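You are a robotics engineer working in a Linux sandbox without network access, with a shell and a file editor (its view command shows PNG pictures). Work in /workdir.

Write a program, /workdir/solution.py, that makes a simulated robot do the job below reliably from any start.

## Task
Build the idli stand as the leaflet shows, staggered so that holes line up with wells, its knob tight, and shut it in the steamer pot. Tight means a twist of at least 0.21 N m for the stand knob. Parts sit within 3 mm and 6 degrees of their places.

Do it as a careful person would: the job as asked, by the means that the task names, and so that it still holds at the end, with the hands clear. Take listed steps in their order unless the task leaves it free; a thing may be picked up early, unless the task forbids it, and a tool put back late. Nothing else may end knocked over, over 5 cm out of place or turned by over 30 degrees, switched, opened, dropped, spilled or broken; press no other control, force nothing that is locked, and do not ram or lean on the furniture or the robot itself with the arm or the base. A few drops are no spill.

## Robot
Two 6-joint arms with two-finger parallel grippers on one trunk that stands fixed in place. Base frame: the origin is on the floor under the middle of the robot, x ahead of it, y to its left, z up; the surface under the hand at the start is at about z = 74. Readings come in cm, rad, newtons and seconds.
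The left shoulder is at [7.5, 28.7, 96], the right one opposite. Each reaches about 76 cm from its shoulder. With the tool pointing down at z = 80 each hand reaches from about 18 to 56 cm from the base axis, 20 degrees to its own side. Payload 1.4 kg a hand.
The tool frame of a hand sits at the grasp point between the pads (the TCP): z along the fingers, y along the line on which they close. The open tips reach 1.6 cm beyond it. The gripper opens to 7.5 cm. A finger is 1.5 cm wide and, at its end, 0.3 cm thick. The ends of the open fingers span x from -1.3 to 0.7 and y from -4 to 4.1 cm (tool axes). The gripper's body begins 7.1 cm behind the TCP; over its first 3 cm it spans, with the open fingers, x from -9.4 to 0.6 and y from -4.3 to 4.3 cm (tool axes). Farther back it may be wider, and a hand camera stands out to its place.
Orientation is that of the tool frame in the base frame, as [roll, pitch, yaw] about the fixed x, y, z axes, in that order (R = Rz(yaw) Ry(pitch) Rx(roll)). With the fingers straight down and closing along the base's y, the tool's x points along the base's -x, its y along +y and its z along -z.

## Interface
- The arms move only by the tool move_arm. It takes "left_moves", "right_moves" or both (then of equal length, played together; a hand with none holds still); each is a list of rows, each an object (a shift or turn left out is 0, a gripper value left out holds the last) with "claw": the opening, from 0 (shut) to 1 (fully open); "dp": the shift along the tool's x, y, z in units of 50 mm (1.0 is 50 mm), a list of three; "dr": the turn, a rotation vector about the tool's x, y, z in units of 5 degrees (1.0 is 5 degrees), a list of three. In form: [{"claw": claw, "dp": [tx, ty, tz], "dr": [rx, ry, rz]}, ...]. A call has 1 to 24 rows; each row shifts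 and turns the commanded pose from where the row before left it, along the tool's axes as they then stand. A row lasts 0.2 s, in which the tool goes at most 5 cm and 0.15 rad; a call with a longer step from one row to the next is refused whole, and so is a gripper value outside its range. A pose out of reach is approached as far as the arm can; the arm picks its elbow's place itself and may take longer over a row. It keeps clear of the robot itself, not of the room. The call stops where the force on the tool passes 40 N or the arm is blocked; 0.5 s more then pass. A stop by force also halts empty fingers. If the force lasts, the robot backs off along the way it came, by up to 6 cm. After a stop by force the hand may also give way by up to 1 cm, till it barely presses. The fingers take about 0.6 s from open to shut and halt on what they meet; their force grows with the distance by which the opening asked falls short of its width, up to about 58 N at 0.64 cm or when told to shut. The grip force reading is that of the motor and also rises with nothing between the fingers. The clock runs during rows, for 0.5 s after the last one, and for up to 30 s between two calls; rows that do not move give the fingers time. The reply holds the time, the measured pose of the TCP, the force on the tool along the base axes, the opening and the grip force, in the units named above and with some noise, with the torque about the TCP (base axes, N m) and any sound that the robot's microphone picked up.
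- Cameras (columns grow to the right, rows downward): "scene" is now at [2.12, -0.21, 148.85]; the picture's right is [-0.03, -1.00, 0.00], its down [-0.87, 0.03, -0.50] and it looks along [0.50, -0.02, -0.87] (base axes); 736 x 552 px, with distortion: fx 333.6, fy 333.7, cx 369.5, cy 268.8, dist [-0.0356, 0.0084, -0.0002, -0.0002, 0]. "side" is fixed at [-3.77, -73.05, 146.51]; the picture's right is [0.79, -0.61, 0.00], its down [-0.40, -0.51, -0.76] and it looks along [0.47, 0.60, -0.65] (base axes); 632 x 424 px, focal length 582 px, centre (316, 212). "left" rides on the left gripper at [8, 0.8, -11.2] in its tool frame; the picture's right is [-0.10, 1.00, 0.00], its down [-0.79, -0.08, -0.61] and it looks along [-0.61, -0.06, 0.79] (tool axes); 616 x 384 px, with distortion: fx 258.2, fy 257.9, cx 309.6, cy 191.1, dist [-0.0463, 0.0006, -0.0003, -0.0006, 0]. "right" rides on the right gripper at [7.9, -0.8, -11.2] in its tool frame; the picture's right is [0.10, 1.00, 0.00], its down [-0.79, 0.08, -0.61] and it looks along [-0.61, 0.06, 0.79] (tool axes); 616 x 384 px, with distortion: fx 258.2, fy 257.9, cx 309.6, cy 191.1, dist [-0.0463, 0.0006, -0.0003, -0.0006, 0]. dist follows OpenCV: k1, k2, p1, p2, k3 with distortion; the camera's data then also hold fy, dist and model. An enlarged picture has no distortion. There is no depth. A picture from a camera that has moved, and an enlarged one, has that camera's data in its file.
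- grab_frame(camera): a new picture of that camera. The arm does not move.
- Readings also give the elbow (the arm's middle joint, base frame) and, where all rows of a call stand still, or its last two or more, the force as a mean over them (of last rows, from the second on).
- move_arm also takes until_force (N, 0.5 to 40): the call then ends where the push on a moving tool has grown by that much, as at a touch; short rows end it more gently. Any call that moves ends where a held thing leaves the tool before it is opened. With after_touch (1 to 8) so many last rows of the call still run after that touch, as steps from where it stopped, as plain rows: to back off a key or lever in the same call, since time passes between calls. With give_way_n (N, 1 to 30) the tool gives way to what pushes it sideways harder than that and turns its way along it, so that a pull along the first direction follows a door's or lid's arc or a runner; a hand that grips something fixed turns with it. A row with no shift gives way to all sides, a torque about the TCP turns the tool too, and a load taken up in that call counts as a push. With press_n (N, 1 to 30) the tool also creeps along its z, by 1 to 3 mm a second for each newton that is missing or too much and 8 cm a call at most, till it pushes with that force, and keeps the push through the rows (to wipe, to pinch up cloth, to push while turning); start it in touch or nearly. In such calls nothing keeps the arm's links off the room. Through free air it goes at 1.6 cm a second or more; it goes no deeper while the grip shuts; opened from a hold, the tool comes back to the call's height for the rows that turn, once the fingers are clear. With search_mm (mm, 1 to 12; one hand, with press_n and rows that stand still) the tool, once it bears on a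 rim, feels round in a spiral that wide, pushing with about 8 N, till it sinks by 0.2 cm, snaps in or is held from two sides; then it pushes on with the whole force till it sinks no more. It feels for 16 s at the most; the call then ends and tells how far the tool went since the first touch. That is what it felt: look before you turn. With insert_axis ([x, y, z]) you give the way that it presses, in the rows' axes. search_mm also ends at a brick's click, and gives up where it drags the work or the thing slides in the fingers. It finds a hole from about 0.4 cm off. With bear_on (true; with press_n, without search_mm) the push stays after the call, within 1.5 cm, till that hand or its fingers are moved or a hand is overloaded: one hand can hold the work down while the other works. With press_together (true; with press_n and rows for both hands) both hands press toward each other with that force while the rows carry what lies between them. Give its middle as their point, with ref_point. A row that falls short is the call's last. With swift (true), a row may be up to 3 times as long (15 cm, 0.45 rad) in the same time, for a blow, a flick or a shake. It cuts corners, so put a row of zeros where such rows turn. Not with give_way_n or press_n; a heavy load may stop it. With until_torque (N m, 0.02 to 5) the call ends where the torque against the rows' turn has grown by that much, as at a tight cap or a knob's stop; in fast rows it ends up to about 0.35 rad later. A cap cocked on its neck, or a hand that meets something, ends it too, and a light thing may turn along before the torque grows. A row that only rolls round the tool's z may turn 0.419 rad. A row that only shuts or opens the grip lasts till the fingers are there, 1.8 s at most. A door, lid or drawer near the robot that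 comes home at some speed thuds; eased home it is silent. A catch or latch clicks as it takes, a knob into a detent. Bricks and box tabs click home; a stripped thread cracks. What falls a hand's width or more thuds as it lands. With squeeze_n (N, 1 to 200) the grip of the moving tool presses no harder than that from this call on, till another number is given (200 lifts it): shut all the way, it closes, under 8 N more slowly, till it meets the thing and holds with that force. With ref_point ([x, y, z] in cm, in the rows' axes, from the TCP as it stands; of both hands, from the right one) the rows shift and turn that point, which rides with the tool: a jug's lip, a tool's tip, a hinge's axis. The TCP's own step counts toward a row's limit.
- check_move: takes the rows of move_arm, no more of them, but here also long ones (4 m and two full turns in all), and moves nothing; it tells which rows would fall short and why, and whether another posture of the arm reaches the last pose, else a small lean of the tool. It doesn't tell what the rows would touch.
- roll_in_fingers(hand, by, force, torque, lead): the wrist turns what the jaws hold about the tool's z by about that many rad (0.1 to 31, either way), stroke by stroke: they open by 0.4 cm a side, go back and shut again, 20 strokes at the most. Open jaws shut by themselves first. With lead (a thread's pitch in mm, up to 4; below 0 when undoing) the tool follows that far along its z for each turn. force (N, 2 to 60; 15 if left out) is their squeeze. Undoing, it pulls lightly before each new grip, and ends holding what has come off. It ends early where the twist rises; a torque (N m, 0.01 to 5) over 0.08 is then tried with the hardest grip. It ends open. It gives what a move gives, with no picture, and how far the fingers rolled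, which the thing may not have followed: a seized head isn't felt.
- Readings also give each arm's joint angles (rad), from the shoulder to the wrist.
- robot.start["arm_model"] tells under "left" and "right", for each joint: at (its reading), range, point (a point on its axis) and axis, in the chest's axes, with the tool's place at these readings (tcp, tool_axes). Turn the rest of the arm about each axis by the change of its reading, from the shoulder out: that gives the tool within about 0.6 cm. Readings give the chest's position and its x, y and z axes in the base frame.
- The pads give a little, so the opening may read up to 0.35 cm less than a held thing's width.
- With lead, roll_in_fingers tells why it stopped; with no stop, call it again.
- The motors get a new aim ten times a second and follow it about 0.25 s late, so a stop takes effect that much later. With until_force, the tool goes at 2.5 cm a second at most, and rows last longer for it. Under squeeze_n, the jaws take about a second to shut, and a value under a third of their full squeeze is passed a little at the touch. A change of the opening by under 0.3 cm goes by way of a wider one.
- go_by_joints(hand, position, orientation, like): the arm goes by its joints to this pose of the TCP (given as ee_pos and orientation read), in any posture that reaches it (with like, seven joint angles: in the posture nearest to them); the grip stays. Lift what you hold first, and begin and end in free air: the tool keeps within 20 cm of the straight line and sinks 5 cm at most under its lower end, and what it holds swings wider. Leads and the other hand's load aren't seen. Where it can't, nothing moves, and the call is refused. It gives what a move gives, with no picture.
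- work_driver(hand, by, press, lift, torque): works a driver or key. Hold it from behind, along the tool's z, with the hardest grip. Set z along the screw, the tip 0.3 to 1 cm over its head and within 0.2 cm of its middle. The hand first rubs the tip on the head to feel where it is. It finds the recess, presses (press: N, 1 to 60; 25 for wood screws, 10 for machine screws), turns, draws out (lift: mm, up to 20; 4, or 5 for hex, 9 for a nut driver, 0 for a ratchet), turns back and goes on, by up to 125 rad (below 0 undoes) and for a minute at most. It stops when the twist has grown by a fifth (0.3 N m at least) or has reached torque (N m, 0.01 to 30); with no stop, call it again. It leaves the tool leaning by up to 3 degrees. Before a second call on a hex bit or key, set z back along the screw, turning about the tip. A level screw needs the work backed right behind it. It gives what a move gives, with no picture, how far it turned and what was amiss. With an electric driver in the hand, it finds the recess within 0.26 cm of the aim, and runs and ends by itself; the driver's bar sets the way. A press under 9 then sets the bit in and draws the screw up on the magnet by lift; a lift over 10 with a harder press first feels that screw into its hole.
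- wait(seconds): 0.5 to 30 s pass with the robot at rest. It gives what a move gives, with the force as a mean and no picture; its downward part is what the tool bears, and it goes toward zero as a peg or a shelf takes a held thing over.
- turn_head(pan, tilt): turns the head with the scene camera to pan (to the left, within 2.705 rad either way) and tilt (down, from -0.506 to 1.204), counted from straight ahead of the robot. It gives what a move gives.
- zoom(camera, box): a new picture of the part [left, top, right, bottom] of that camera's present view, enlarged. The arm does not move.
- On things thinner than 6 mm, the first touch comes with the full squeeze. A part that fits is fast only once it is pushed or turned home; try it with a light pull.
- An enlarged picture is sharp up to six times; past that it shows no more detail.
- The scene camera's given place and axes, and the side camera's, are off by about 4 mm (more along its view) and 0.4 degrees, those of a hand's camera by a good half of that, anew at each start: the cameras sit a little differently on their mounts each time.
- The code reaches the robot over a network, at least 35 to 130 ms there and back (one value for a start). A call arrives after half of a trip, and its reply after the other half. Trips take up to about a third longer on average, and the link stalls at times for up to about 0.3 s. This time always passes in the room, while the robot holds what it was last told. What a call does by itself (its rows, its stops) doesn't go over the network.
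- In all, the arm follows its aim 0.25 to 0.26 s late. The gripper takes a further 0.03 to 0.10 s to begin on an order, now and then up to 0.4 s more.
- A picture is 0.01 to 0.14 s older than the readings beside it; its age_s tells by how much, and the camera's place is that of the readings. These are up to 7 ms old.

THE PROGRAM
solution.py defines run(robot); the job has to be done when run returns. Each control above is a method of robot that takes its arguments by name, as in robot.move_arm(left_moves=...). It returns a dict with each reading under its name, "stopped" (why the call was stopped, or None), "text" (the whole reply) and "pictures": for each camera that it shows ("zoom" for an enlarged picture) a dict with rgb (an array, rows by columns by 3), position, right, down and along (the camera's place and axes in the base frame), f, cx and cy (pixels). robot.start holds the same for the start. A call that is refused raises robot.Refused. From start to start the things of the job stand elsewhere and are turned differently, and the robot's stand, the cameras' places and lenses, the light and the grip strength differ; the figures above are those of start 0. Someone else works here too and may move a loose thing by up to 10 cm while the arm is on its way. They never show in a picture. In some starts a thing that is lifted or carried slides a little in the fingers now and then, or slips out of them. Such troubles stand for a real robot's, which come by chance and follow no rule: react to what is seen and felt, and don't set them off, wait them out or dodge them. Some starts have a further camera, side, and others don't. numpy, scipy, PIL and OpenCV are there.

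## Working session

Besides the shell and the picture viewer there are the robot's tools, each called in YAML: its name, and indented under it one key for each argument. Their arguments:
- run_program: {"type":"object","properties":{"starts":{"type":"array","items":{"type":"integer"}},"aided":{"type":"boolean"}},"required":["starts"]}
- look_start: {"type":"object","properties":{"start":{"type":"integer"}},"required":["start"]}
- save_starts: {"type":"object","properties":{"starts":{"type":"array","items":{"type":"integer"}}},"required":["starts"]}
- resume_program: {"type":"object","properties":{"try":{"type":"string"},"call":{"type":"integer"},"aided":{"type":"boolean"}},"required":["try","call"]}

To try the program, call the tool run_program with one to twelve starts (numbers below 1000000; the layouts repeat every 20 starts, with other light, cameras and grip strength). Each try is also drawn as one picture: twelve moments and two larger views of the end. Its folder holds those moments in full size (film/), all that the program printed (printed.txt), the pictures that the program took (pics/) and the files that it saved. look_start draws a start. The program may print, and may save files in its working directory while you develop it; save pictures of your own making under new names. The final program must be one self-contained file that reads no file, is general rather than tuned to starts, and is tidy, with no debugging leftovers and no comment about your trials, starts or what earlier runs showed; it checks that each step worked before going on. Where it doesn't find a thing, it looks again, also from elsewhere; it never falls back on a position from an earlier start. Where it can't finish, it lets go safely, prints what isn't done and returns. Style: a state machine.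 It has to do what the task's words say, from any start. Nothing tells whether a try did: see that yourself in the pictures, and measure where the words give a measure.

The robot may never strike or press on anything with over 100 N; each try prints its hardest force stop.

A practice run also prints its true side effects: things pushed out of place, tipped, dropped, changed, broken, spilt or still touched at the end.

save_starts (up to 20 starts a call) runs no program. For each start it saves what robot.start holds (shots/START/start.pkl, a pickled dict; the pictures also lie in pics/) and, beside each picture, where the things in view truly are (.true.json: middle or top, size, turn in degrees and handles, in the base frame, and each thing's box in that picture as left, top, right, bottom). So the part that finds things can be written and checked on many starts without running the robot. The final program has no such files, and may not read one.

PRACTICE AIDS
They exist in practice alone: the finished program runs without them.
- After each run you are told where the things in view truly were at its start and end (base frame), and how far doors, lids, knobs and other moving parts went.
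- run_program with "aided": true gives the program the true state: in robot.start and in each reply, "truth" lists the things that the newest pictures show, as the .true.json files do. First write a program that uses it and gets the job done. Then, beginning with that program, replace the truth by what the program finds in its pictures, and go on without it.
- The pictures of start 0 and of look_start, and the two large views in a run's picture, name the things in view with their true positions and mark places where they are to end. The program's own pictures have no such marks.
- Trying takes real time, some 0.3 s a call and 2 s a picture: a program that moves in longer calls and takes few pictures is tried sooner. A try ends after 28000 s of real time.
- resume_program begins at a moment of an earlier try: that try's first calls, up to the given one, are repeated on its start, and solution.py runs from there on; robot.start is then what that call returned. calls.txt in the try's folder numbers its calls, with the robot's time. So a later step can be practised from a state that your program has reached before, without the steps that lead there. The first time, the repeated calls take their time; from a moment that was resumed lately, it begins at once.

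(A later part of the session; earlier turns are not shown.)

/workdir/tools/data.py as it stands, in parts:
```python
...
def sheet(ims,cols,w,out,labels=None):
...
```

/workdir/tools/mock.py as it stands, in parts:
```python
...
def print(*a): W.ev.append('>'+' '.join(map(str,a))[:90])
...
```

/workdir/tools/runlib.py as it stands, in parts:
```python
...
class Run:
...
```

```bash
cd /workdir && awk '/== look call 570/,0' runs/019_start44/log.txt | grep -v "  fit\|state at\|scene tiers" | cut -c1-260 | sed 's/ T \[.*\]//; s/real [0-9]* cpu [0-9]*//' | head -100
```

```text
== look call 570 t 662 
       stand [44.88 -4.91 74.  ] yaw 0 lean 0.0
       plate [44.93 -4.91 87.43] yaw 45 lean 0.1
       knob [44.88 -4.96 88.71] yaw 0 lean 0.1
== pick call 582 t 669 
    built stand [44.88 -4.91 88.8 ] right [46.19 32.84 90.7   0.   40.  ] -> put_in_pot
    settle 584 [44.67 -5.02 93.66] lag [ 0.15  0.08  0.04 -0.17  0.01 -0.36] F [-0.3 -0.9  0.9]
    sight built stand [44.87 -5.02 88.49] off [-0.01 -0.11 -0.31] ERR [ 0.07  0.28 -0.31] tilt 0
    slide 586 [44.88 -4.89 91.8 ] lag [-0.07 -0.16 -0.21  0.11  0.14  0.02] F [0.2 0.7 1. ]
    slide 587 [44.77 -5.06 90.69] lag [ 0.04  0.01  0.2   0.24 -0.06  0.02] F [0.5 0.1 1.1]
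    slide 588 [44.8  -5.01 90.48] lag [ 0.01 -0.04 -0.09  0.17  0.04  0.02] F [0.3 0.4 1.9]
    settle 588 [44.8  -5.01 90.48] lag [ 0.01 -0.04 -0.09  0.17  0.04  0.02] F [0.3 0.4 1.9]
    grip 589 opening 2.78 [44.91 -5.   90.47] lag [-0.09 -0.06 -0.08  0.02  0.28  0.02] F [1.5 1.3 1.1]
== put_in_pot call 590 t 682 
    slide 591 [44.1  -5.53 92.61] lag [ 0.71  0.48  0.78  1.28 -2.09  0.12] F [-2.3 -1.7 -7.8]
    settle 594 [ 49.64 -26.59 108.6 ] lag [ 0.13  0.04 -0.12 -0.28  0.04 -0.21] F [ 1.8  0.4 -3.5]
    track True [ 49.62 -26.43 106.75] yaw 16 lean 0.9 ERR [ 0.22  0.47 -0.05] tilt 1
    slide 596 [ 49.66 -26.73 108.58] lag [ 0.1   0.05 -0.12 -0.2  -0.06 -0.09] F [ 0.9  0.5 -4.3]
    settle 596 [ 49.66 -26.73 108.58] lag [ 0.1   0.05 -0.12 -0.2  -0.06 -0.09] F [ 0.9  0.5 -4.3]
    track True [ 49.66 -26.65 106.7 ] yaw 16 lean 0.3 ERR [ 0.26  0.35 -0.1 ] tilt 0
    slide 598 [ 49.54 -26.7  102.82] lag [ 0.19  0.08  0.26 -0.21 -0.76 -0.07] F [ 4.5  0.  -2.7]
    settle 600 [ 49.85 -26.66 103.15] lag [-0.12  0.04 -0.07 -0.01  0.46 -0.04] F [ 3.5 -0.1 -4.1]
    slide 601 [ 49.89 -26.69  97.49] lag [-0.16  0.07 -0.41 -0.02  0.58  0.07] F [ 1.7  0.1 -5. ]
    settle 602 [ 49.8  -26.61  97.25] lag [-0.06 -0.01 -0.17 -0.01  0.47  0.07] F [ 4.7 -0.5 -3.1]
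    slide 603 [ 49.87 -26.62  91.84] lag [-0.13 -0.   -0.26 -0.1   0.58 -0.  ] F [ 1.  -0.2 -2.7]
    settle 605 [ 49.78 -26.59  91.56] lag [-0.04 -0.03  0.02 -0.06  0.11 -0.17] F [-0.9 -0.5 -6. ]
    track True [ 49.81 -26.52  89.68] yaw 16 lean 0.1 ERR [ 0.21  0.38 -0.12] tilt 0
    slide 607 [ 49.78 -26.6   91.56] lag [-0.07 -0.02  0.02  0.03  0.12 -0.18] F [-2.6  0.4 -6.2]
    settle 611 [ 49.76 -26.6   91.5 ] lag [-0.06 -0.02  0.08 -0.1   0.07  0.16] F [ 4.3 -0.3 -6.7]
    track True [ 49.79 -26.51  89.57] yaw 16 lean 0.1 ERR [ 0.19  0.39 -0.13] tilt 0
    slide 613 [ 49.7  -26.59  91.15] lag [ 0.01 -0.03 -0.07 -0.11  0.18  0.16] F [ 2.3  0.7 -5.6]
    grip 615 opening 4.52 [ 50.29 -26.56  91.31] lag [-0.58 -0.05 -0.23 -0.12  1.78  0.1 ] F [ 0.4 -0.4  0.8]
    slide 616 [ 50.65 -26.54  94.93] lag [-0.95 -0.07  0.15 -0.09  2.46  0.12] F [-6.1 -0.1 -3.5]
== look call 616 t 710 
       stand [ 49.51 -26.45  74.4 ] yaw 0 lean 0.0
       plate [ 49.59 -26.49  87.81] yaw 16 lean 0.2
       knob [ 49.49 -26.5   89.14] yaw 0 lean 0.1
== pick call 626 t 714 
    built stand [ 49.51 -26.45  89.2 ] right [43.58  4.66 91.1   0.   40.  ] -> put_in_pot
    settle 628 [ 49.38 -26.6   94.08] lag [ 0.07  0.15  0.02 -0.1   0.17 -0.48] F [ 0.  -0.7  0.1]
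    sight built stand [ 49.49 -26.62  88.82] off [-0.02 -0.17 -0.38] ERR [ 0.09  0.28 -0.38] tilt 0
    slide 630 [ 49.48 -26.59  91.98] lag [-0.06 -0.02 -0.06  0.26 -0.07 -0.07] F [0.7 0.2 3.3]
    slide 631 [ 49.42 -26.59  91.16] lag [ 0.   -0.03  0.06  0.25 -0.    0.21] F [ 5.4 -0.6  2.4]
    slide 632 [ 49.43 -26.46  90.66] lag [-0.01 -0.15  0.05 -0.08 -0.2  -0.08] F [ 5.8 -0.1  1.3]
    settle 633 [ 49.39 -26.61  90.6 ] lag [ 0.03 -0.01  0.12 -0.12 -0.31  0.17] F [1.1 0.7 0.4]
    grip 634 opening 2.82 [ 49.37 -26.7   90.59] lag [ 0.06  0.09  0.12  0.01 -0.3   0.34] F [-0.4  0.3  0.7]
== put_in_pot call 635 t 727 
    slide 636 [ 49.26 -26.49  91.29] lag [ 0.36 -0.12  0.19 -0.03 -0.85 -0.01] F [-4.9  0.4 -8.4]
    settle 640 [ 49.39 -26.6   91.44] lag [ 0.23 -0.01  0.04 -0.04 -0.63 -0.02] F [-2.6  0.1 -5.8]
    track True [ 49.49 -26.43  89.81] yaw 16 lean 0.9 ERR [ 0.19  0.37 -0.09] tilt 1
    slide 642 [ 49.72 -26.65  91.51] lag [-0.1  -0.05 -0.18 -0.09  0.01  0.23] F [ 2.6  0.3 -5.4]
    settle 646 [ 49.59 -26.69  91.26] lag [ 0.03 -0.02  0.08 -0.08 -0.06 -0.11] F [ 0.8 -0.3 -6. ]
    track True [ 49.73 -26.62  89.62] yaw 16 lean 0.3 ERR [ 0.23  0.38 -0.08] tilt 0
    slide 648 [ 49.61 -26.62  91.27] lag [-0.02  0.03  0.08 -0.11 -0.19  0.14] F [-1.3 -1.6 -8.6]
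    settle 652 [ 49.52 -26.55  91.35] lag [ 0.07 -0.04 -0.    0.11 -0.11  0.21] F [-0.7 -0.4 -7.9]
    track True [ 49.67 -26.5   89.72] yaw 16 lean 0.2 ERR [ 0.17  0.4  -0.08] tilt 0
    slide 654 [ 49.53 -26.58  91.36] lag [ 0.06 -0.   -0.03  0.22 -0.1   0.19] F [-0.5 -0.7 -6.8]
    settle 658 [ 49.72 -26.65  91.46] lag [-0.13  0.08 -0.13 -0.11  0.27  0.16] F [ 1.7  0.7 -6.8]
    track True [ 49.87 -26.47  89.82] yaw 16 lean 0.5 ERR [ 0.27  0.43 -0.08] tilt 0
    slide 660 [ 49.7  -26.7   91.45] lag [-0.1  -0.   -0.1  -0.03  0.4  -0.17] F [ 0.2  0.6 -6.8]
    settle 664 [ 49.61 -26.72  91.44] lag [-0.    0.02 -0.09 -0.04 -0.1   0.03] F [-1.1 -0.9 -5.8]
    slide 665 [ 49.68 -26.74  91.09] lag [-0.07  0.04 -0.25 -0.01  0.13  0.06] F [ 2.3 -0.4 -3.6]
  ! 666 move_arm stopped in row 2 (right hand): the force on the tool passed its limit at 40 N (the readings are from after the stop); the commanded pose is now the measured one ['stopped in row 2 (right hand): the force on the tool passed its limit at 40 N (t
== recover call 666 t 753  the right arm was stopped: stopped in row 2 (right hand): the force on the tool passed its limit at 40 N (the readings are from after the stop); the commanded pose is now the measured one
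== look call 666 t 753 
    slide 667 [ 48.02 -26.84  92.06] lag [ 1.38  0.17  2.79  0.37 -4.78  0.06] F [ 6.5  1.2 -7.4]
       pot [ 32.64 -54.39  73.99] yaw -0 lean 0.4
       lid [ 32.59 -54.25  88.75] yaw 0 lean 1.8
       knob [16.88 51.77 74.2 ] yaw -0 lean 0.0
== put_in_pot call 677 t 760 
== set_aside call 677 t 760 
    settle 681 [ 44.23 -10.46  91.78] lag [ 0.76  0.29  1.66  0.92 -2.4  -0.18] F [-1.4 -1.3 -7.5]
    slide 682 [ 44.84 -10.1   90.99] lag [ 0.15 -0.06  0.15 -0.37 -0.05 -0.38] F [ 0.2 -0.5 -1.8]
    settle 685 [ 44.94 -10.17  91.03] lag [ 0.05  0.    0.11 -0.19 -0.21 -0.07] F [-4.4 -1.7 -5.1]
    slide 686 [ 44.96 -10.05  90.98] lag [ 0.04 -0.12 -0.64 -0.12 -0.05 -0.25] F [-7.7 -4.1 -4.4]
    grip 687 opening 4.56 [47.03 -9.09 92.48] lag [-2.03 -1.07 -2.14 -2.89  5.38 -0.2 ] F [-2.  -0.1 -1.3]
    slide 688 [47.7  -8.89 96.4 ] lag [-2.7  -1.27 -2.96 -3.56  6.89 -0.12] F [ 4.3  2.  -0.3]
== look call 688 t 778 
       stand [ 44.   -10.55  74.4 ] yaw 0 lean 0.0
       plate [ 44.05 -10.56  87.82] yaw 40 lean 0.2
       knob [ 44.05 -10.63  89.04] yaw 0 lean 0.1
       pot [ 44.05 -10.44  74.05] yaw 0 lean 0.3
       lid [ 39.28 -57.54  73.89] yaw 0 lean 0.4
== pick call 698 t 783 
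    lid [ 39.28 -57.54  73.89] right [ 43.08 -39.55  79.89 -30.08  32.63] -> cover
    settle 700 [ 39.18 -57.38  82.91] lag [ 0.05 -0.05 -0.02 -0.1   0.17  0.  ] F [-0.2 -0.3  0.6]
    sight lid [ 38.98 -57.78  74.06] off [-0.3  -0.24  0.18] ERR [-0.12  0.12  0.36] tilt 0
    slide 702 [ 39.1  -57.61  81.18] lag [-0.17 -0.05  0.08  0.26 -0.02  0.02] F [-1.6 -0.1  0.5]
    slide 703 [ 38.89 -57.59  80.53] lag [ 0.05 -0.07  0.04  0.1  -0.24 -0.01] F [0.5 0.7 1.8]
    slide 704 [ 38.86 -57.64  80.17] lag [ 0.07 -0.01 -0.11  0.26 -0.02  0.08] F [ 0.5 -0.5  1. ]
    settle 704 [ 38.86 -57.64  80.17] lag [ 0.07 -0.01 -0.11  0.26 -0.02  0.08] F [ 0.5 -0.5  1. ]
    grip 705 opening 3.09 [ 38.84 -57.67  80.07] lag [ 0.1   0.02 -0.01 -0.16  0.13  0.12] F [-0.3  1.4 -0.2]
== cover call 706 t 794 
    slide 707 [ 38.31 -57.26  82.1 ] lag [ 0.62 -0.4   0.97 -0.99 -1.24  0.07] F [ 0.4  0.8 -3.2]
    settle 711 [ 43.91 -10.66 100.64] lag [ 0.04  0.05  0.12  0.23 -0.2  -0.19] F [-0.8 -0.6 -3.2]
    slide 712 [ 44.1  -10.62  99.48] lag [-0.16  0.01 -0.22  0.06  0.35 -0.07] F [7.7 2.3 2.6]
    settle 713 [ 43.98 -10.56  99.24] lag [-0.04 -0.05  0.02  0.11  0.25 -0.18] F [ 2.2  0.4 -0.2]
    track True [ 44.35 -10.49  93.32] yaw 99 lean 1.1 ERR [ 0.15  0.31 -0.08] tilt 2
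    slide 715 [ 43.77 -10.42  96.68] lag [ 0.03 -0.09 -0.5  -0.36  0.46 -0.47] F [-0.4 -0.6  0. ]
    settle 716 [ 43.75 -10.5   96.23] lag [ 0.05 -0.   -0.05 -0.05  0.24 -0.06] F [ 1.4  0.1 -0.1]
```

```bash
cd /workdir && sed -n 664,670p runs/019_start44/calls.txt | cut -c1-250; sed -n 618,623p runs/019_start41/calls.txt | cut -c1-200; grep -B3 "! 621" runs/019_start41/log.txt | cut -c1-250; cat > v/t1.py <<'E'
exec(open('/workdir/tools/runlib.py').read())
r=Run('019_start44'); cs=[c for c in r.files if 655<c<672]; print(cs)
ims=[cv2.imread(r.d+'/pics/'+r.files[c])[...,::-1] for c in (cs[0],cs[1],cs[2])]
sheet(ims,3,620,'v/a.png',cs)
E
python3 v/t1.py
```

```text
664 751.5 s move_arm
665 752.4 s move_arm
666 753.4 s move_arm
667 754.7 s move_arm
668 759.8 s move_arm
669 759.8 s zoom
670 759.9 s zoom
618 775.1 s zoom
619 776.3 s move_arm
620 777.3 s move_arm
621 778.7 s move_arm
622 779.9 s move_arm
623 780.9 s move_arm
      fit PLATE.outline pic 618 moved [-0.    0.04 -0.01] lean 0.0 yaw -78 share 0.78
    track True [ 49.77 -36.92  89.65] yaw -78 lean 0.0 ERR [ 0.17 -0.12 -0.05] tilt 0
    slide 619 [ 49.61 -37.02  91.34] lag [-0.02  0.05 -0.34 -0.07  0.26  0.04] F [ 1.5  0.2 -5.3] T [ 0.    0.09 -0.01]
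  ! 621 move_arm None ["right hand out of reach, approached as far as the arm can: row 1 (row 1: the arm can't take that pose from this posture; short by 0.0 cm and 0.052 rad)"]
[659, 669, 670, 671]
```

View /workdir/v/a.png

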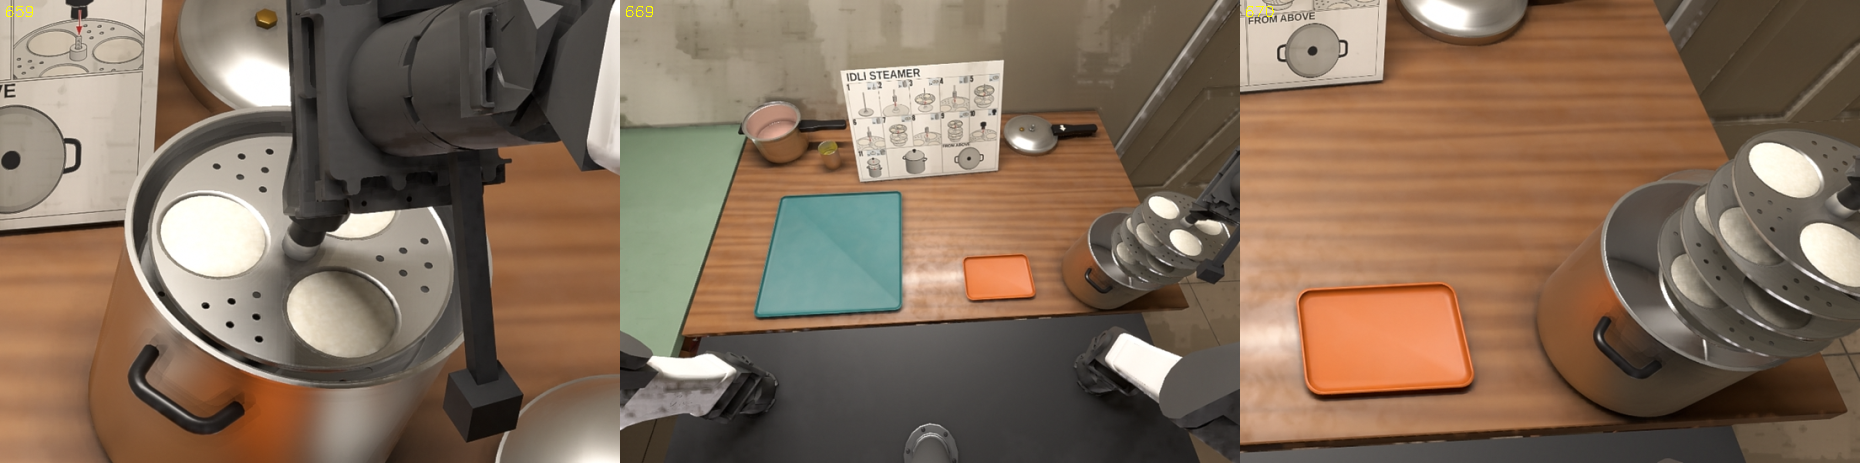

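```bash
cd /workdir; ls; wc -l src/*; cat tools/build.sh; cat src/a_core.py
```

```text
pics
runs
shots
solution.py
src
start0
tools
v
  152 src/a_core.py
  293 src/b_vision.py
   94 src/c_things.py
  247 src/d_arm.py
  239 src/e_plan.py
  218 src/f_scene.py
  600 src/g_job.py
 1843 total
#!/bin/bash
cd /workdir; cat src/*.py "$@" > solution.py; python3 -m py_compile solution.py && rm -rf __pycache__
"""Builds an idli stand as its leaflet shows and shuts it in the steamer pot.

Lengths are in cm and angles in rad. The world frame is the robot's base frame as the head
camera sees it, levelled on the plates that lie on the tray.
"""
import contextlib
import itertools
import time

import cv2
import numpy as np
from scipy.optimize import least_squares
from scipy.spatial import cKDTree
from scipy.spatial.transform import Rotation

UP = np.array([0.0, 0.0, 1.0])
DEG = np.pi / 180
TABLE = 74.0
TRAY_FLOOR = 0.4


class Trouble(Exception):
    """A step did not work; the state machine looks again and may try it anew."""


# ---------------------------------------------------------------- geometry

def rot_x(a):
    c, s = np.cos(a), np.sin(a)
    return np.array([[1.0, 0, 0], [0, c, -s], [0, s, c]])


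def rot_y(a):
    c, s = np.cos(a), np.sin(a)
    return np.array([[c, 0, s], [0, 1.0, 0], [-s, 0, c]])


def rot_z(a):
    c, s = np.cos(a), np.sin(a)
    return np.array([[c, -s, 0], [s, c, 0], [0, 0, 1.0]])


def from_rotvec(v):
    return cv2.Rodrigues(np.asarray(v, float))[0]


def to_rotvec(m):
    return Rotation.from_matrix(m).as_rotvec()


def wrap(a, period=2 * np.pi):
    return (a + period / 2) % period - period / 2


def flat(v):
    """Length of the level part of a vector."""
    v = np.asarray(v)
    return np.hypot(v[..., 0], v[..., 1])


def bearing(v):
    return np.arctan2(v[1], v[0])


def heading(a):
    return np.array([np.cos(a), np.sin(a), 0.0])


def ring(radius, z, count=12):
    angles = np.arange(count) * 2 * np.pi / count
    return np.column_stack([radius * np.cos(angles), radius * np.sin(angles), np.full(count, float(z))])


class Pose:
    """A rigid frame: its origin p and its axes, the columns of R."""

    def __init__(self, p, R=None):
        self.p = np.array(p, float)
        self.R = np.eye(3) if R is None else np.array(R, float)

    def __matmul__(self, other):
        return Pose(self.p + self.R @ other.p, self.R @ other.R)

    def inverse(self):
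        return Pose(-self.R.T @ self.p, self.R.T)

    def apply(self, points):
        return np.asarray(points, float) @ self.R.T + self.p

    def local(self, points):
        return (np.asarray(points, float) - self.p) @ self.R

    def shifted(self, by):
        return Pose(self.p + by, self.R)

    def nudged(self, twist):
        """Shifted by twist[:3] and turned about its origin by twist[3:], along the world's axes."""
        return Pose(self.p + twist[:3], from_rotvec(twist[3:]) @ self.R)

    def twist_from(self, other):
        return np.r_[self.p - other.p, to_rotvec(self.R @ other.R.T)]

    @property
    def yaw(self):
        return np.arctan2(self.R[1, 0] - self.R[0, 1], self.R[0, 0] + self.R[1, 1])

    @property
    def lean(self):
        return np.arccos(np.clip(self.R[2, 2], -1, 1))


def hand_axes(azimuth, tilt):
    """Tool axes with the fingers closing level and leaning from straight down toward an azimuth."""
    return rot_z(azimuth) @ rot_y(np.pi - tilt)


# ---------------------------------------------------------------- kinematics

UPPER_ARM = 26.4
FOREARM = np.array([-6.0, 0.0, 24.5])
WRIST_LINK = 7.4
WRIST_TO_TCP = np.array([4.41, 0.0, 16.63])
JOINT_LOW = np.array([-2.58, -1.535, 0.45, -1.535, -1.535, -2.059])
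JOINT_HIGH = np.array([2.58, 2.059, 3.054, 1.535, 1.535, 2.059])


def arm_frames(base, q):
    """Frames of the shoulder, the elbow, the two wrist joints and the TCP."""
    shoulder = Pose(base + 2.0 * heading(q[0]), rot_z(q[0]) @ rot_y(q[1]))
    elbow = Pose(shoulder.p + UPPER_ARM * shoulder.R[:, 2], shoulder.R @ rot_y(q[2]))
    pitch = Pose(elbow.apply(FOREARM), elbow.R @ rot_y(q[3]))
    wrist = Pose(pitch.p + WRIST_LINK * pitch.R[:, 2], pitch.R @ rot_x(q[4]) @ rot_z(q[5]))
    return shoulder, elbow, pitch, wrist, Pose(wrist.apply(WRIST_TO_TCP), wrist.R)


def arm_joints(base, tcp):
    """Joint angles for a pose of the TCP; out of reach the arm comes out stretched."""
    wrist = tcp.apply(-WRIST_TO_TCP) - base
    swing = bearing(wrist)
    m = rot_z(-swing) @ tcp.R
    pitch = np.arctan2(m[0, 2], m[2, 2]) % (2 * np.pi)
    out = flat(wrist) - 2.0 - WRIST_LINK * np.sin(pitch)
    up = wrist[2] - WRIST_LINK * np.cos(pitch)
    fore = np.hypot(FOREARM[0], FOREARM[2])
    cos_bend = (out ** 2 + up ** 2 - UPPER_ARM ** 2 - fore ** 2) / (2 * UPPER_ARM * fore)
    bend = np.arccos(np.clip(cos_bend, -1, 1))
    lift = np.arctan2(out, up) - np.arctan2(fore * np.sin(bend), UPPER_ARM + fore * np.cos(bend))
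    elbow = bend - np.arctan2(FOREARM[0], FOREARM[2])
    return np.array([swing, lift, elbow, pitch - lift - elbow,
                     -np.arcsin(np.clip(m[1, 2], -1, 1)), np.arctan2(m[1, 0], m[1, 1])])
```

```bash
cd /workdir; cat src/b_vision.py src/c_things.py
```

```text
# ---------------------------------------------------------------- pictures

def picture_pose(picture):
    axes = np.column_stack([picture["right"], picture["down"], picture["along"]])
    return Pose(picture["position"], Rotation.from_matrix(axes).as_matrix())


class View:
    """A picture with its camera's pose in the world."""

    def __init__(self, picture, pose):
        self.pose = pose
        self.rgb = np.asarray(picture["rgb"], np.float32)
        self.size = np.array(self.rgb.shape[1::-1])
        self.focal = np.array([picture["f"], picture.get("fy", picture["f"])], float)
        self.centre = np.array([picture["cx"], picture["cy"]], float)
        self.dist = np.array(picture.get("dist", np.zeros(5)), float)

    def project(self, points):
        local = self.pose.local(points)
        xy = local[..., :2] / np.maximum(local[..., 2:], 0.1)
        if self.dist.any():
            r2 = np.minimum((xy ** 2).sum(-1, keepdims=True), 3.0)
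            xy = xy * (1 + self.dist[0] * r2 + self.dist[1] * r2 ** 2)
        return xy * self.focal + self.centre

    def inside(self, pixels, margin=2):
        return ((pixels >= margin) & (pixels < self.size - margin)).all(-1)

    def scale(self, point):
        """Pixels to the cm at a point."""
        return self.focal[0] / max(self.pose.local(point)[2], 1.0)

    def sample(self, pixels, image=None):
        pixels = np.asarray(pixels, np.float32)
        return cv2.remap(self.rgb if image is None else image, pixels[..., 0], pixels[..., 1],
                         cv2.INTER_LINEAR, borderMode=cv2.BORDER_REPLICATE)

    def grey(self, points):
        return self.sample(self.project(points)[None])[0].mean(1)

    def darkness(self, point, inner, outer):
        """How much darker a level ring about a point is than a wider one, from 0 to 1."""
        inside, outside = (np.median(self.grey(point + ring(radius, 0, 24))) for radius in (inner, outer))
        return 1 - (inside + 5) / (outside + 5)

    def dark_spots(self, point):
        """Middles of the dark spots on bright ground that would be under 1 cm wide at a point."""
        grey, width = self.rgb.mean(2), max(9, self.scale(point))
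        kernel = cv2.getStructuringElement(cv2.MORPH_ELLIPSE, (int(width) | 1,) * 2)
        ground = cv2.morphologyEx(grey, cv2.MORPH_CLOSE, kernel)
        depth = ground - grey
        mask = (depth > 0.25 * ground) & (ground > 60)
        count, labels, stats, _ = cv2.connectedComponentsWithStats(mask.astype(np.uint8))
        rows, cols = np.nonzero(mask)
        label, weight = labels[rows, cols], depth[rows, cols]
        total = np.bincount(label, weight, count) + 1e-9
        middles = np.column_stack([np.bincount(label, weight * cols, count) / total,
                                   np.bincount(label, weight * rows, count) / total])
        w, h, area = stats[:, 2], stats[:, 3], stats[:, 4]
        return middles[(area >= 4) & (np.maximum(w, h) < width) & (area > 0.45 * w * h)]


def edge_field(rgb, floor=3.0):
    """Each pixel's edge as a complex number: up to 1 long, at twice the angle of its gradient."""
    soft = cv2.GaussianBlur(rgb, (0, 0), 0.8)
    dx, dy = cv2.Sobel(soft, -1, 1, 0, scale=0.125), cv2.Sobel(soft, -1, 0, 1, scale=0.125)
    xx, yy, xy = ((a * b).sum(2) for a, b in ((dx, dx), (dy, dy), (dx, dy)))
    noise = floor * (0.3 + soft.mean(2) / 150)
    return (xx - yy + 2j * xy) / (xx + yy + 3 * noise ** 2)


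def refine(view, pose, twist, points, targets, normals, noise, sigma):
    """Improves the twist of a frame so that its points fall on target pixels, along the normals."""
    for _ in range(3):
        moved = pose.nudged(twist)
        world = moved.apply(points)
        pixels = view.project(world)
        slope = np.column_stack([((view.project(world + 0.01 * axis) - pixels) * normals).sum(1) / 0.01
                                 for axis in np.eye(3)])
        jacobian = np.c_[slope, np.cross(world - moved.p, slope)] * sigma / noise
        miss = ((targets - pixels) * normals).sum(1) / noise
        weighted = jacobian.T / (1 + (miss / 2) ** 2)
        twist = twist + sigma * np.linalg.solve(weighted @ jacobian + np.eye(6), weighted @ miss - twist / sigma)
    return twist


def fit_spots(view, spots, pose, points, sigma, reach, rolls=(0.0,)):
    """Moves a frame till its points fall on spots in the picture.

    sigma holds the prior's six deviations, reach how many pixels the guess may be off and rolls
    the turns of the picture to try. Returns the frame and the mask of the points that were matched.
    """
    scale = view.scale(pose.apply(points.mean(0)))
    best = pose, np.zeros(len(points), bool)
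    if len(spots) < 6:
        return best
    tree, guess, leads = cKDTree(spots), view.project(pose.apply(points)), []
    for roll in rolls:
        rolled = (guess - guess.mean(0)) @ rot_z(roll)[:2, :2] + guess.mean(0)
        shifts = (spots[None] - rolled[:, None]).reshape(-1, 2)
        shifts = shifts[np.hypot(*shifts.T) < reach]
        if len(shifts):
            votes = cKDTree(shifts).query_ball_point(shifts, 0.35 * scale, return_length=True)
            for _ in range(3):
                shift = shifts[np.argmax(votes)]
                leads.append((votes.max(), rolled + shift))
                votes = np.where(np.hypot(*(shifts - shift).T) < 0.6 * scale, 0, votes)
    tight = max(1.2, 0.06 * scale)
    for _, pixels in sorted(leads, key=lambda lead: -lead[0])[:8]:
        twist = np.zeros(6)
        for gate in (0.45 * scale, 0.45 * scale, 0.4 * scale, 0.3 * scale, 0.15 * scale, tight):
            gap, nearest = tree.query(pixels)
            used = gap < gate
            if used.sum() < 5:
                break
            twist = refine(view, pose, twist, points[used].repeat(2, 0), spots[nearest[used]].repeat(2, 0),
                           np.tile(np.eye(2), (used.sum(), 1)), 0.25 * gate, sigma)
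            pixels = view.project(pose.nudged(twist).apply(points))
        else:
            used = tree.query(pixels)[0] < tight
            if used.sum() > best[1].sum():
                best = pose.nudged(twist), used
    return best


class Outline:
    """The edges that a round thing shows.

    An arc (radius, height, bulge, first, last) runs between two angles, in degrees from its point
    nearest the camera, on both sides; a bead's outline bulges out, or in, by the bead's radius.
    A wall (radius, low, high) gives the two upright edges of a cylinder. Or else bright discs
    (middle, radius) lie evenly round the axis and tell how the thing is turned. grain is the finest
    detail that counts.
    """

    def __init__(self, grain, arcs=(), walls=(), discs=()):
        self.grain, self.arcs, self.walls, self.discs = grain, arcs, walls, discs
        self.middle = np.mean([arc[1] for arc in arcs] + [middle[2] for middle, _ in discs]) * UP
        self.turns = wrap(np.arange(0, 360 / len(discs), 3), 360 / len(discs)) * DEG if discs else [0.0]

    def seen_from(self, eye):
        """Points on the edges and the edges' directions, for a camera at a point of the thing's frame."""
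        points, tangents = [], []
        for radius, height, bulge, first, last in self.arcs:
            count = int(np.clip((last - first) * DEG * radius / (3 * self.grain), 3, 60))
            angles = (first + (last - first) * (np.arange(count) + 0.5) / count) * DEG
            angles = bearing(eye) + np.r_[angles, -angles]
            out = np.column_stack([np.cos(angles), np.sin(angles), 0 * angles])
            middle, along = radius * out + height * UP, np.cross(UP, out)
            across = np.cross(along, eye - middle) * np.sign(eye[2] - height)
            points.append(middle + bulge * across / np.linalg.norm(across, axis=1, keepdims=True))
            tangents.append(along)
        for radius, low, high in self.walls:
            heights = np.linspace(low, high, int(np.clip((high - low) / (3 * self.grain), 3, 30)))
            for side in (-1, 1):
                foot = radius * heading(bearing(eye) + side * np.arccos(min(radius / flat(eye), 1)))
                points.append(foot + heights[:, None] * UP)
                tangents.append(np.tile(UP, (len(heights), 1)))
        for middle, radius in self.discs:
            points.append(middle + ring(radius, 0, 40))
            tangents.append(np.cross(UP, ring(1, 0, 40)))
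        return np.vstack(points), np.vstack(tangents)

    def in_picture(self, view, pose):
        """The edges' points in the thing's frame, their pixels and their normals in the picture."""
        points, tangents = self.seen_from(pose.local(view.pose.p))
        pixels = view.project(pose.apply(points))
        along = view.project(pose.apply(points + 0.01 * tangents)) - pixels
        return points, pixels, along[:, ::-1] * [1, -1] / (np.linalg.norm(along, axis=1, keepdims=True) + 1e-9)

    def search(self, view, pose, reach):
        """The turned pose and the shift in the picture, up to a reach in cm, that lay the outline best on edges."""
        scale = view.scale(pose.apply(self.middle))
        shrink = max(self.grain * scale / 1.2, 1.0)
        span = int(reach * scale / shrink) + 1
        field = edge_field(cv2.resize(view.rgb, None, fx=1 / shrink, fy=1 / shrink, interpolation=cv2.INTER_AREA))
        field = np.pad(field, 2 * span + 2)
        poses = [pose @ Pose(np.zeros(3), rot_z(turn)) for turn in self.turns]
        totals = np.zeros((len(poses), 2 * span + 1, 2 * span + 1))
        for turned, total in zip(poses, totals):
            _, pixels, normals = self.in_picture(view, turned)
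            corners = np.round((pixels + 0.5) / shrink - 0.5).astype(int) + span + 2
            for (x, y), slant in zip(corners, (normals @ [1, -1j]) ** 2):
                window = field[max(y, 0):y + 2 * span + 1, max(x, 0):x + 2 * span + 1]
                if window.shape == total.shape:
                    total += (window * slant).real
        offsets = np.moveaxis(np.mgrid[-span:span + 1, -span:span + 1][::-1], 0, -1)
        totals *= 1 - 0.15 * (offsets ** 2).sum(-1) / span ** 2
        best, row, column = np.unravel_index(np.argmax(totals), totals.shape)
        return poses[best], offsets[row, column] * shrink

    def fit(self, view, pose, sigma, reach):
        """Moves a pose till the outline lies on the picture's edges; also tells what share of it does."""
        grain = max(self.grain * view.scale(pose.apply(self.middle)), 1.2)
        soft = cv2.GaussianBlur(view.rgb, (0, 0), max(0.25 * grain, 0.7))
        (pose, shift), twist, share = self.search(view, pose, reach), np.zeros(6), 0.0
        for gate in np.array([7.0, 5.0, 3.0] * bool(self.discs) + [2.0, 2.0, 1.5, 1.0, 0.7, 0.5]) * grain:
            points, pixels, normals = self.in_picture(view, pose.nudged(twist))
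            pixels, shift = pixels + shift, 0
            offsets, found = nearest_edges(view, soft, pixels, normals, gate, bool(self.discs))
            if found.sum() < 8:
                return pose, 0.0
            share = found.mean()
            twist = refine(view, pose, twist, points[found], (pixels + offsets[:, None] * normals)[found],
                           normals[found], 0.4 * gate, sigma)
        return pose.nudged(twist), share


def nearest_edges(view, image, pixels, normals, gate, rising):
    """For each pixel, how far along its normal a clear edge that runs its way lies, and whether one does.

    With rising, only edges count across which the picture gets brighter along the normal.
    """
    steps = np.linspace(-gate - 1.5, gate + 1.5, 31)
    line = pixels[:, None] + steps[:, None] * normals[:, None]

    def slope(direction):
        ahead, behind = (view.sample(line + sign * direction[:, None], image) for sign in (0.7, -0.7))
        return (ahead - behind) / (0.3 + (ahead + behind).mean(2, keepdims=True) / 300)

    across, along = slope(normals), slope(normals[:, ::-1] * [1, -1])
    across, along = np.linalg.norm(np.maximum(across, 0) if rising else across, axis=2), np.linalg.norm(along, axis=2)
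    before, here, after = across[:, :-2], across[:, 1:-1], across[:, 2:]
    peaks = (here >= before) & (here > after) & (here > 4.0) & (along[:, 1:-1] < 0.55 * here)
    offsets = steps[1:-1] + (steps[1] - steps[0]) * (after - before) / np.maximum(4 * here - 2 * (before + after), 1e-6)
    merit = np.where(peaks & (np.abs(offsets) < gate), np.sqrt(here) * np.exp(-(offsets / (gate + 1)) ** 2), 0)
    best = np.arange(len(pixels)), merit.argmax(1)
    return offsets[best], (merit[best] > 0) & view.inside(pixels, gate + 2)


class Chart:
    """The table from straight above, put together from enlarged pictures taken from one place."""

    CORNER, CELL, SHAPE = np.array([10.0, -80.0]), 0.1, (900, 1400)

    def __init__(self, views):
        self.views, self.eye, self.fields = views, views[0].pose.p, {}
        self.rgb = np.zeros(self.SHAPE + (3,), np.float32)
        to_table = np.array([[0, self.CELL, self.CORNER[0]], [self.CELL, 0, self.CORNER[1]], [0, 0, TABLE]])
        for view in views:
            lens = np.array([[view.focal[0], 0, view.centre[0]], [0, view.focal[1], view.centre[1]], [0, 0, 1]])
            warp = lens @ view.pose.R.T @ (to_table - np.outer(self.eye, [0, 0, 1]))
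            cv2.warpPerspective(view.rgb, warp, self.SHAPE[::-1], self.rgb,
                                cv2.INTER_LINEAR | cv2.WARP_INVERSE_MAP, cv2.BORDER_TRANSPARENT)

    def swell(self, height):
        """How much larger than life the chart shows what is at a height over the table."""
        return (self.eye[2] - TABLE) / (self.eye[2] - TABLE - height)

    def field(self, shrink):
        if shrink not in self.fields:
            small = cv2.resize(self.rgb, None, fx=1 / shrink, fy=1 / shrink, interpolation=cv2.INTER_AREA)
            self.fields[shrink] = edge_field(small, 3.0 * np.sqrt(shrink))
        return self.fields[shrink]

    def rings(self, radii, height, shrink):
        """For each cell, how clearly level rings at a height show about it, from 0 to 1."""
        radii = np.array(radii) * self.swell(height) / (self.CELL * shrink)
        half = int(radii.max()) + 3
        rows, cols = np.mgrid[-half:half + 1, -half:half + 1]
        weight = sum(np.exp(-(np.hypot(rows, cols) - radius) ** 2 / 0.8) for radius in radii)
        kernel = weight / weight.sum() * np.exp(2j * np.arctan2(rows, cols))
        field = self.field(shrink)
        return sum(cv2.filter2D(part(field), -1, part(kernel), borderType=cv2.BORDER_CONSTANT)
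                   for part in (np.real, np.imag))

    def peaks(self, score, height, least, apart):
        """Where the feet of the things stand that score best, with their scores."""
        shrink = self.SHAPE[0] / len(score)
        size = int(apart / (self.CELL * shrink)) | 1
        cells = np.argwhere((score > least) & (score == cv2.dilate(score, np.ones((size, size)))))
        places = self.CORNER + ((cells + 0.5) * shrink - 0.5) * self.CELL
        places = self.eye[:2] + (places - self.eye[:2]) / self.swell(height)
        return sorted(((score[tuple(cell)], np.r_[place, TABLE]) for cell, place in zip(cells, places)),
                      key=lambda peak: -peak[0])

    def bare_table(self, seeds):
        """For every other cell, whether it shows the same even surface as most of a ring of seeds."""
        small = cv2.resize(self.rgb, None, fx=0.5, fy=0.5, interpolation=cv2.INTER_AREA)
        logs = np.log(cv2.GaussianBlur(small, (0, 0), 0.8) + 16)
        tones = np.dstack([logs.mean(2), 2 * (logs[..., 0] - logs[..., 2])])
        rough = np.linalg.norm(cv2.morphologyEx(tones, cv2.MORPH_GRADIENT, np.ones((3, 3))), axis=2)
        even = cv2.erode((rough < 0.17).astype(np.uint8), np.ones((3, 3)))
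        labels = cv2.connectedComponents(even, connectivity=4)[1]
        keep = []
        for points in seeds:
            cells = np.clip((points[:, :2] - self.CORNER) / (2 * self.CELL), 0, np.array(even.shape) - 1).astype(int)
            keep.append(np.bincount(labels[cells[:, 0], cells[:, 1]], minlength=2)[1:].argmax() + 1)
        _, flaws, stats, _ = cv2.connectedComponentsWithStats(np.isin(labels, keep, invert=True).astype(np.uint8))
        return (flaws == 0) | (stats[flaws, cv2.CC_STAT_AREA] * (2 * self.CELL) ** 2 < 2.0)


# ---------------------------------------------------------------- the things

ROD_TOP = 16.3
COLLAR_TOP = 1.6
SPACER_HEIGHT = 2.0
HUB_HEIGHT = 1.3
TIER = SPACER_HEIGHT + HUB_HEIGHT
TIERS = 4
KNOB_SEAT = COLLAR_TOP + TIERS * TIER
THREAD_LENGTH = 0.6  # from where the knob rests on the thread to its seat
WELL_DEPTH = 1.0
PLATE_RADIUS = 7.65
POT_RIM = 15.5
POT_FLOOR = 0.4
LID_SEAT = 14.7
STAGGER, PLATE_PERIOD = 60 * DEG, 120 * DEG
WELLS = [4.35 * heading(angle * DEG) + 0.02 * UP for angle in (60, 180, 300)]
HOLES = np.array([radius * heading((angle + group) * DEG) + 0.1 * UP for group in (0, 120, 240)
                  for radius, angle in [(4.0, 0), (5.2, -8), (5.2, 8), (6.4, -14), (6.4, 0), (6.4, 14)]])


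class Kind:
    """A round part; heights count from its foot, a plate's from the foot of its hub.

    body lists (radius, top) of upright cylinders that enclose it and hull (radius, height) of the
    rings that lead when it is carried. outline is what the head sees of it and handle what a hand's
    camera sees. The fingers' tips take it at the height grip, where it is width thick.
    """

    def __init__(self, name, body, hull=(), outline=None, handle=None, grip=0.0, width=0.0, squeeze=0.0, weight=0.0):
        self.name, self.body, self.outline, self.handle = name, body, outline, handle or outline
        self.grip, self.width, self.squeeze, self.weight = grip, width, squeeze, weight
        self.hull = np.vstack([np.zeros((0, 3))] + [ring(r, z, 20 if r > 2 else 4) for r, z in hull])
        self.radius = max(radius for radius, _ in body)
        self.opening = width + 1.5


ROD_END = [(0.197, 16.3, 0, 0, 180), (0.197, 16.3, 0, 90, 180)]
ROD = Outline(0.025, ROD_END + [(0.287, 14.7, 0, 0, 70), (0.287, 14.7, 0, 5, 65)], [(0.29, 14.0, 16.1)])
ROD_IN_HUB = Outline(0.03, ROD_END + [(0.88, KNOB_SEAT, 0, 0, 150)], [(0.29, 15.0, 16.1), (0.9, 13.8, 14.7)])
THREADED_SPACER = Outline(0.04, [(0.765, 1.97, 0, 0, 150)], [(0.792, 0.3, 1.9)])
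BARE_SEAT = Outline(0.04, [(0.377, 0, 0, 0, 100)], [(0.293, 0.2, 1.9)])
SPACER = Kind(
    "spacer", [(0.8, SPACER_HEIGHT)], [(0.8, 0)],
    Outline(0.06, [(0.762, 1.97, 0, 0, 180), (0.395, 1.97, 0, 0, 180)]),
    Outline(0.04, [(0.783, 1.97, 0, 0, 180), (0.377, 1.97, 0, 0, 180), (0.795, 0, 0, 0, 80)], [(0.792, 0.1, 1.9)]),
    grip=1.1, width=1.6, squeeze=30, weight=0.2)
PLATE = Kind(
    "plate", [(PLATE_RADIUS, 0.3), (0.9, HUB_HEIGHT)], [(PLATE_RADIUS, -0.2), (6.0, -WELL_DEPTH)],
    Outline(0.08, discs=[(well, 2.635) for well in WELLS]),
    grip=0.4, width=1.8, squeeze=50, weight=1.5)
KNOB = Kind(
    "knob", [(1.5, 3.3)], [(1.0, 0)],
    Outline(0.06, [(1.315, 2.962, 0.16, 90, 180), (1.478, 1.874, 0, 0, 80), (0.874, 0, 0, 0, 80)],
            [(1.51, 1.95, 2.85), (0.851, 0.1, 1.0)]),
    grip=1.7, width=3.0, squeeze=40, weight=0.2)
LID = Kind(
    "lid", [(9.1, 1.6), (7.5, 3.2), (5.0, 4.7), (1.7, 8.0)], [(9.1, 0)],
    Outline(0.1, [(8.99, 0.885, 0.123, 0, 130), (8.99, 0.885, -0.123, 0, 110), (1.22, 7.22, 0.35, 80, 180)]),
    Outline(0.04, [(1.228, 7.185, 0.35, 90, 180), (1.354, 6.27, 0.2, 0, 90)], [(1.56, 6.5, 7.1)]),
    grip=6.0, width=3.2, squeeze=50, weight=1.0)
POT = Kind(
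    "pot", [(9.1, POT_RIM)], outline=Outline(0.1, [(8.895, 15.44, 0.174, 0, 180), (8.895, 15.44, -0.174, 0, 180)]))
POT_HANDLE = Kind("pot handle", [(2.4, 13.5)])
STAND = Kind(
    "stand", [(5.6, 1.0), (1.0, COLLAR_TOP), (0.8, ROD_TOP)], [(5.6, 0), (PLATE_RADIUS, 2.6)],
    Outline(0.08, [(5.41, 0.33, 0, 0, 180), (0.82, 1.66, 0, 0, 130)], [(0.29, 4, 16)]), ROD,
    grip=ROD_TOP - 1.2, width=0.6, squeeze=58, weight=1.0)
BUILT_STAND = Kind(  # its heights count from the foot of its knob
    "built stand", [(PLATE_RADIUS, -1.0), (1.5, 3.3)], [(5.6, -KNOB_SEAT), (PLATE_RADIUS, -12.0), (PLATE_RADIUS, -6.0)],
    KNOB.outline, grip=1.9, width=3.0, squeeze=58, weight=7.0)


class Thing:
    def __init__(self, kind, pose):
        self.kind, self.pose = kind, pose

    @property
    def p(self):
        return self.pose.p

    def cylinders(self):
        return [(self.p[0], self.p[1], radius, self.p[2] + top) for radius, top in self.kind.body]


def plate_height(tier):
    """Of a plate's hub over the stand's foot; the lowest plate is tier 1."""
    return COLLAR_TOP + tier * TIER - HUB_HEIGHT


def deviations(level, height, lean, yaw=1e-3):
    return np.array([level, level, height, lean, lean, yaw])
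```

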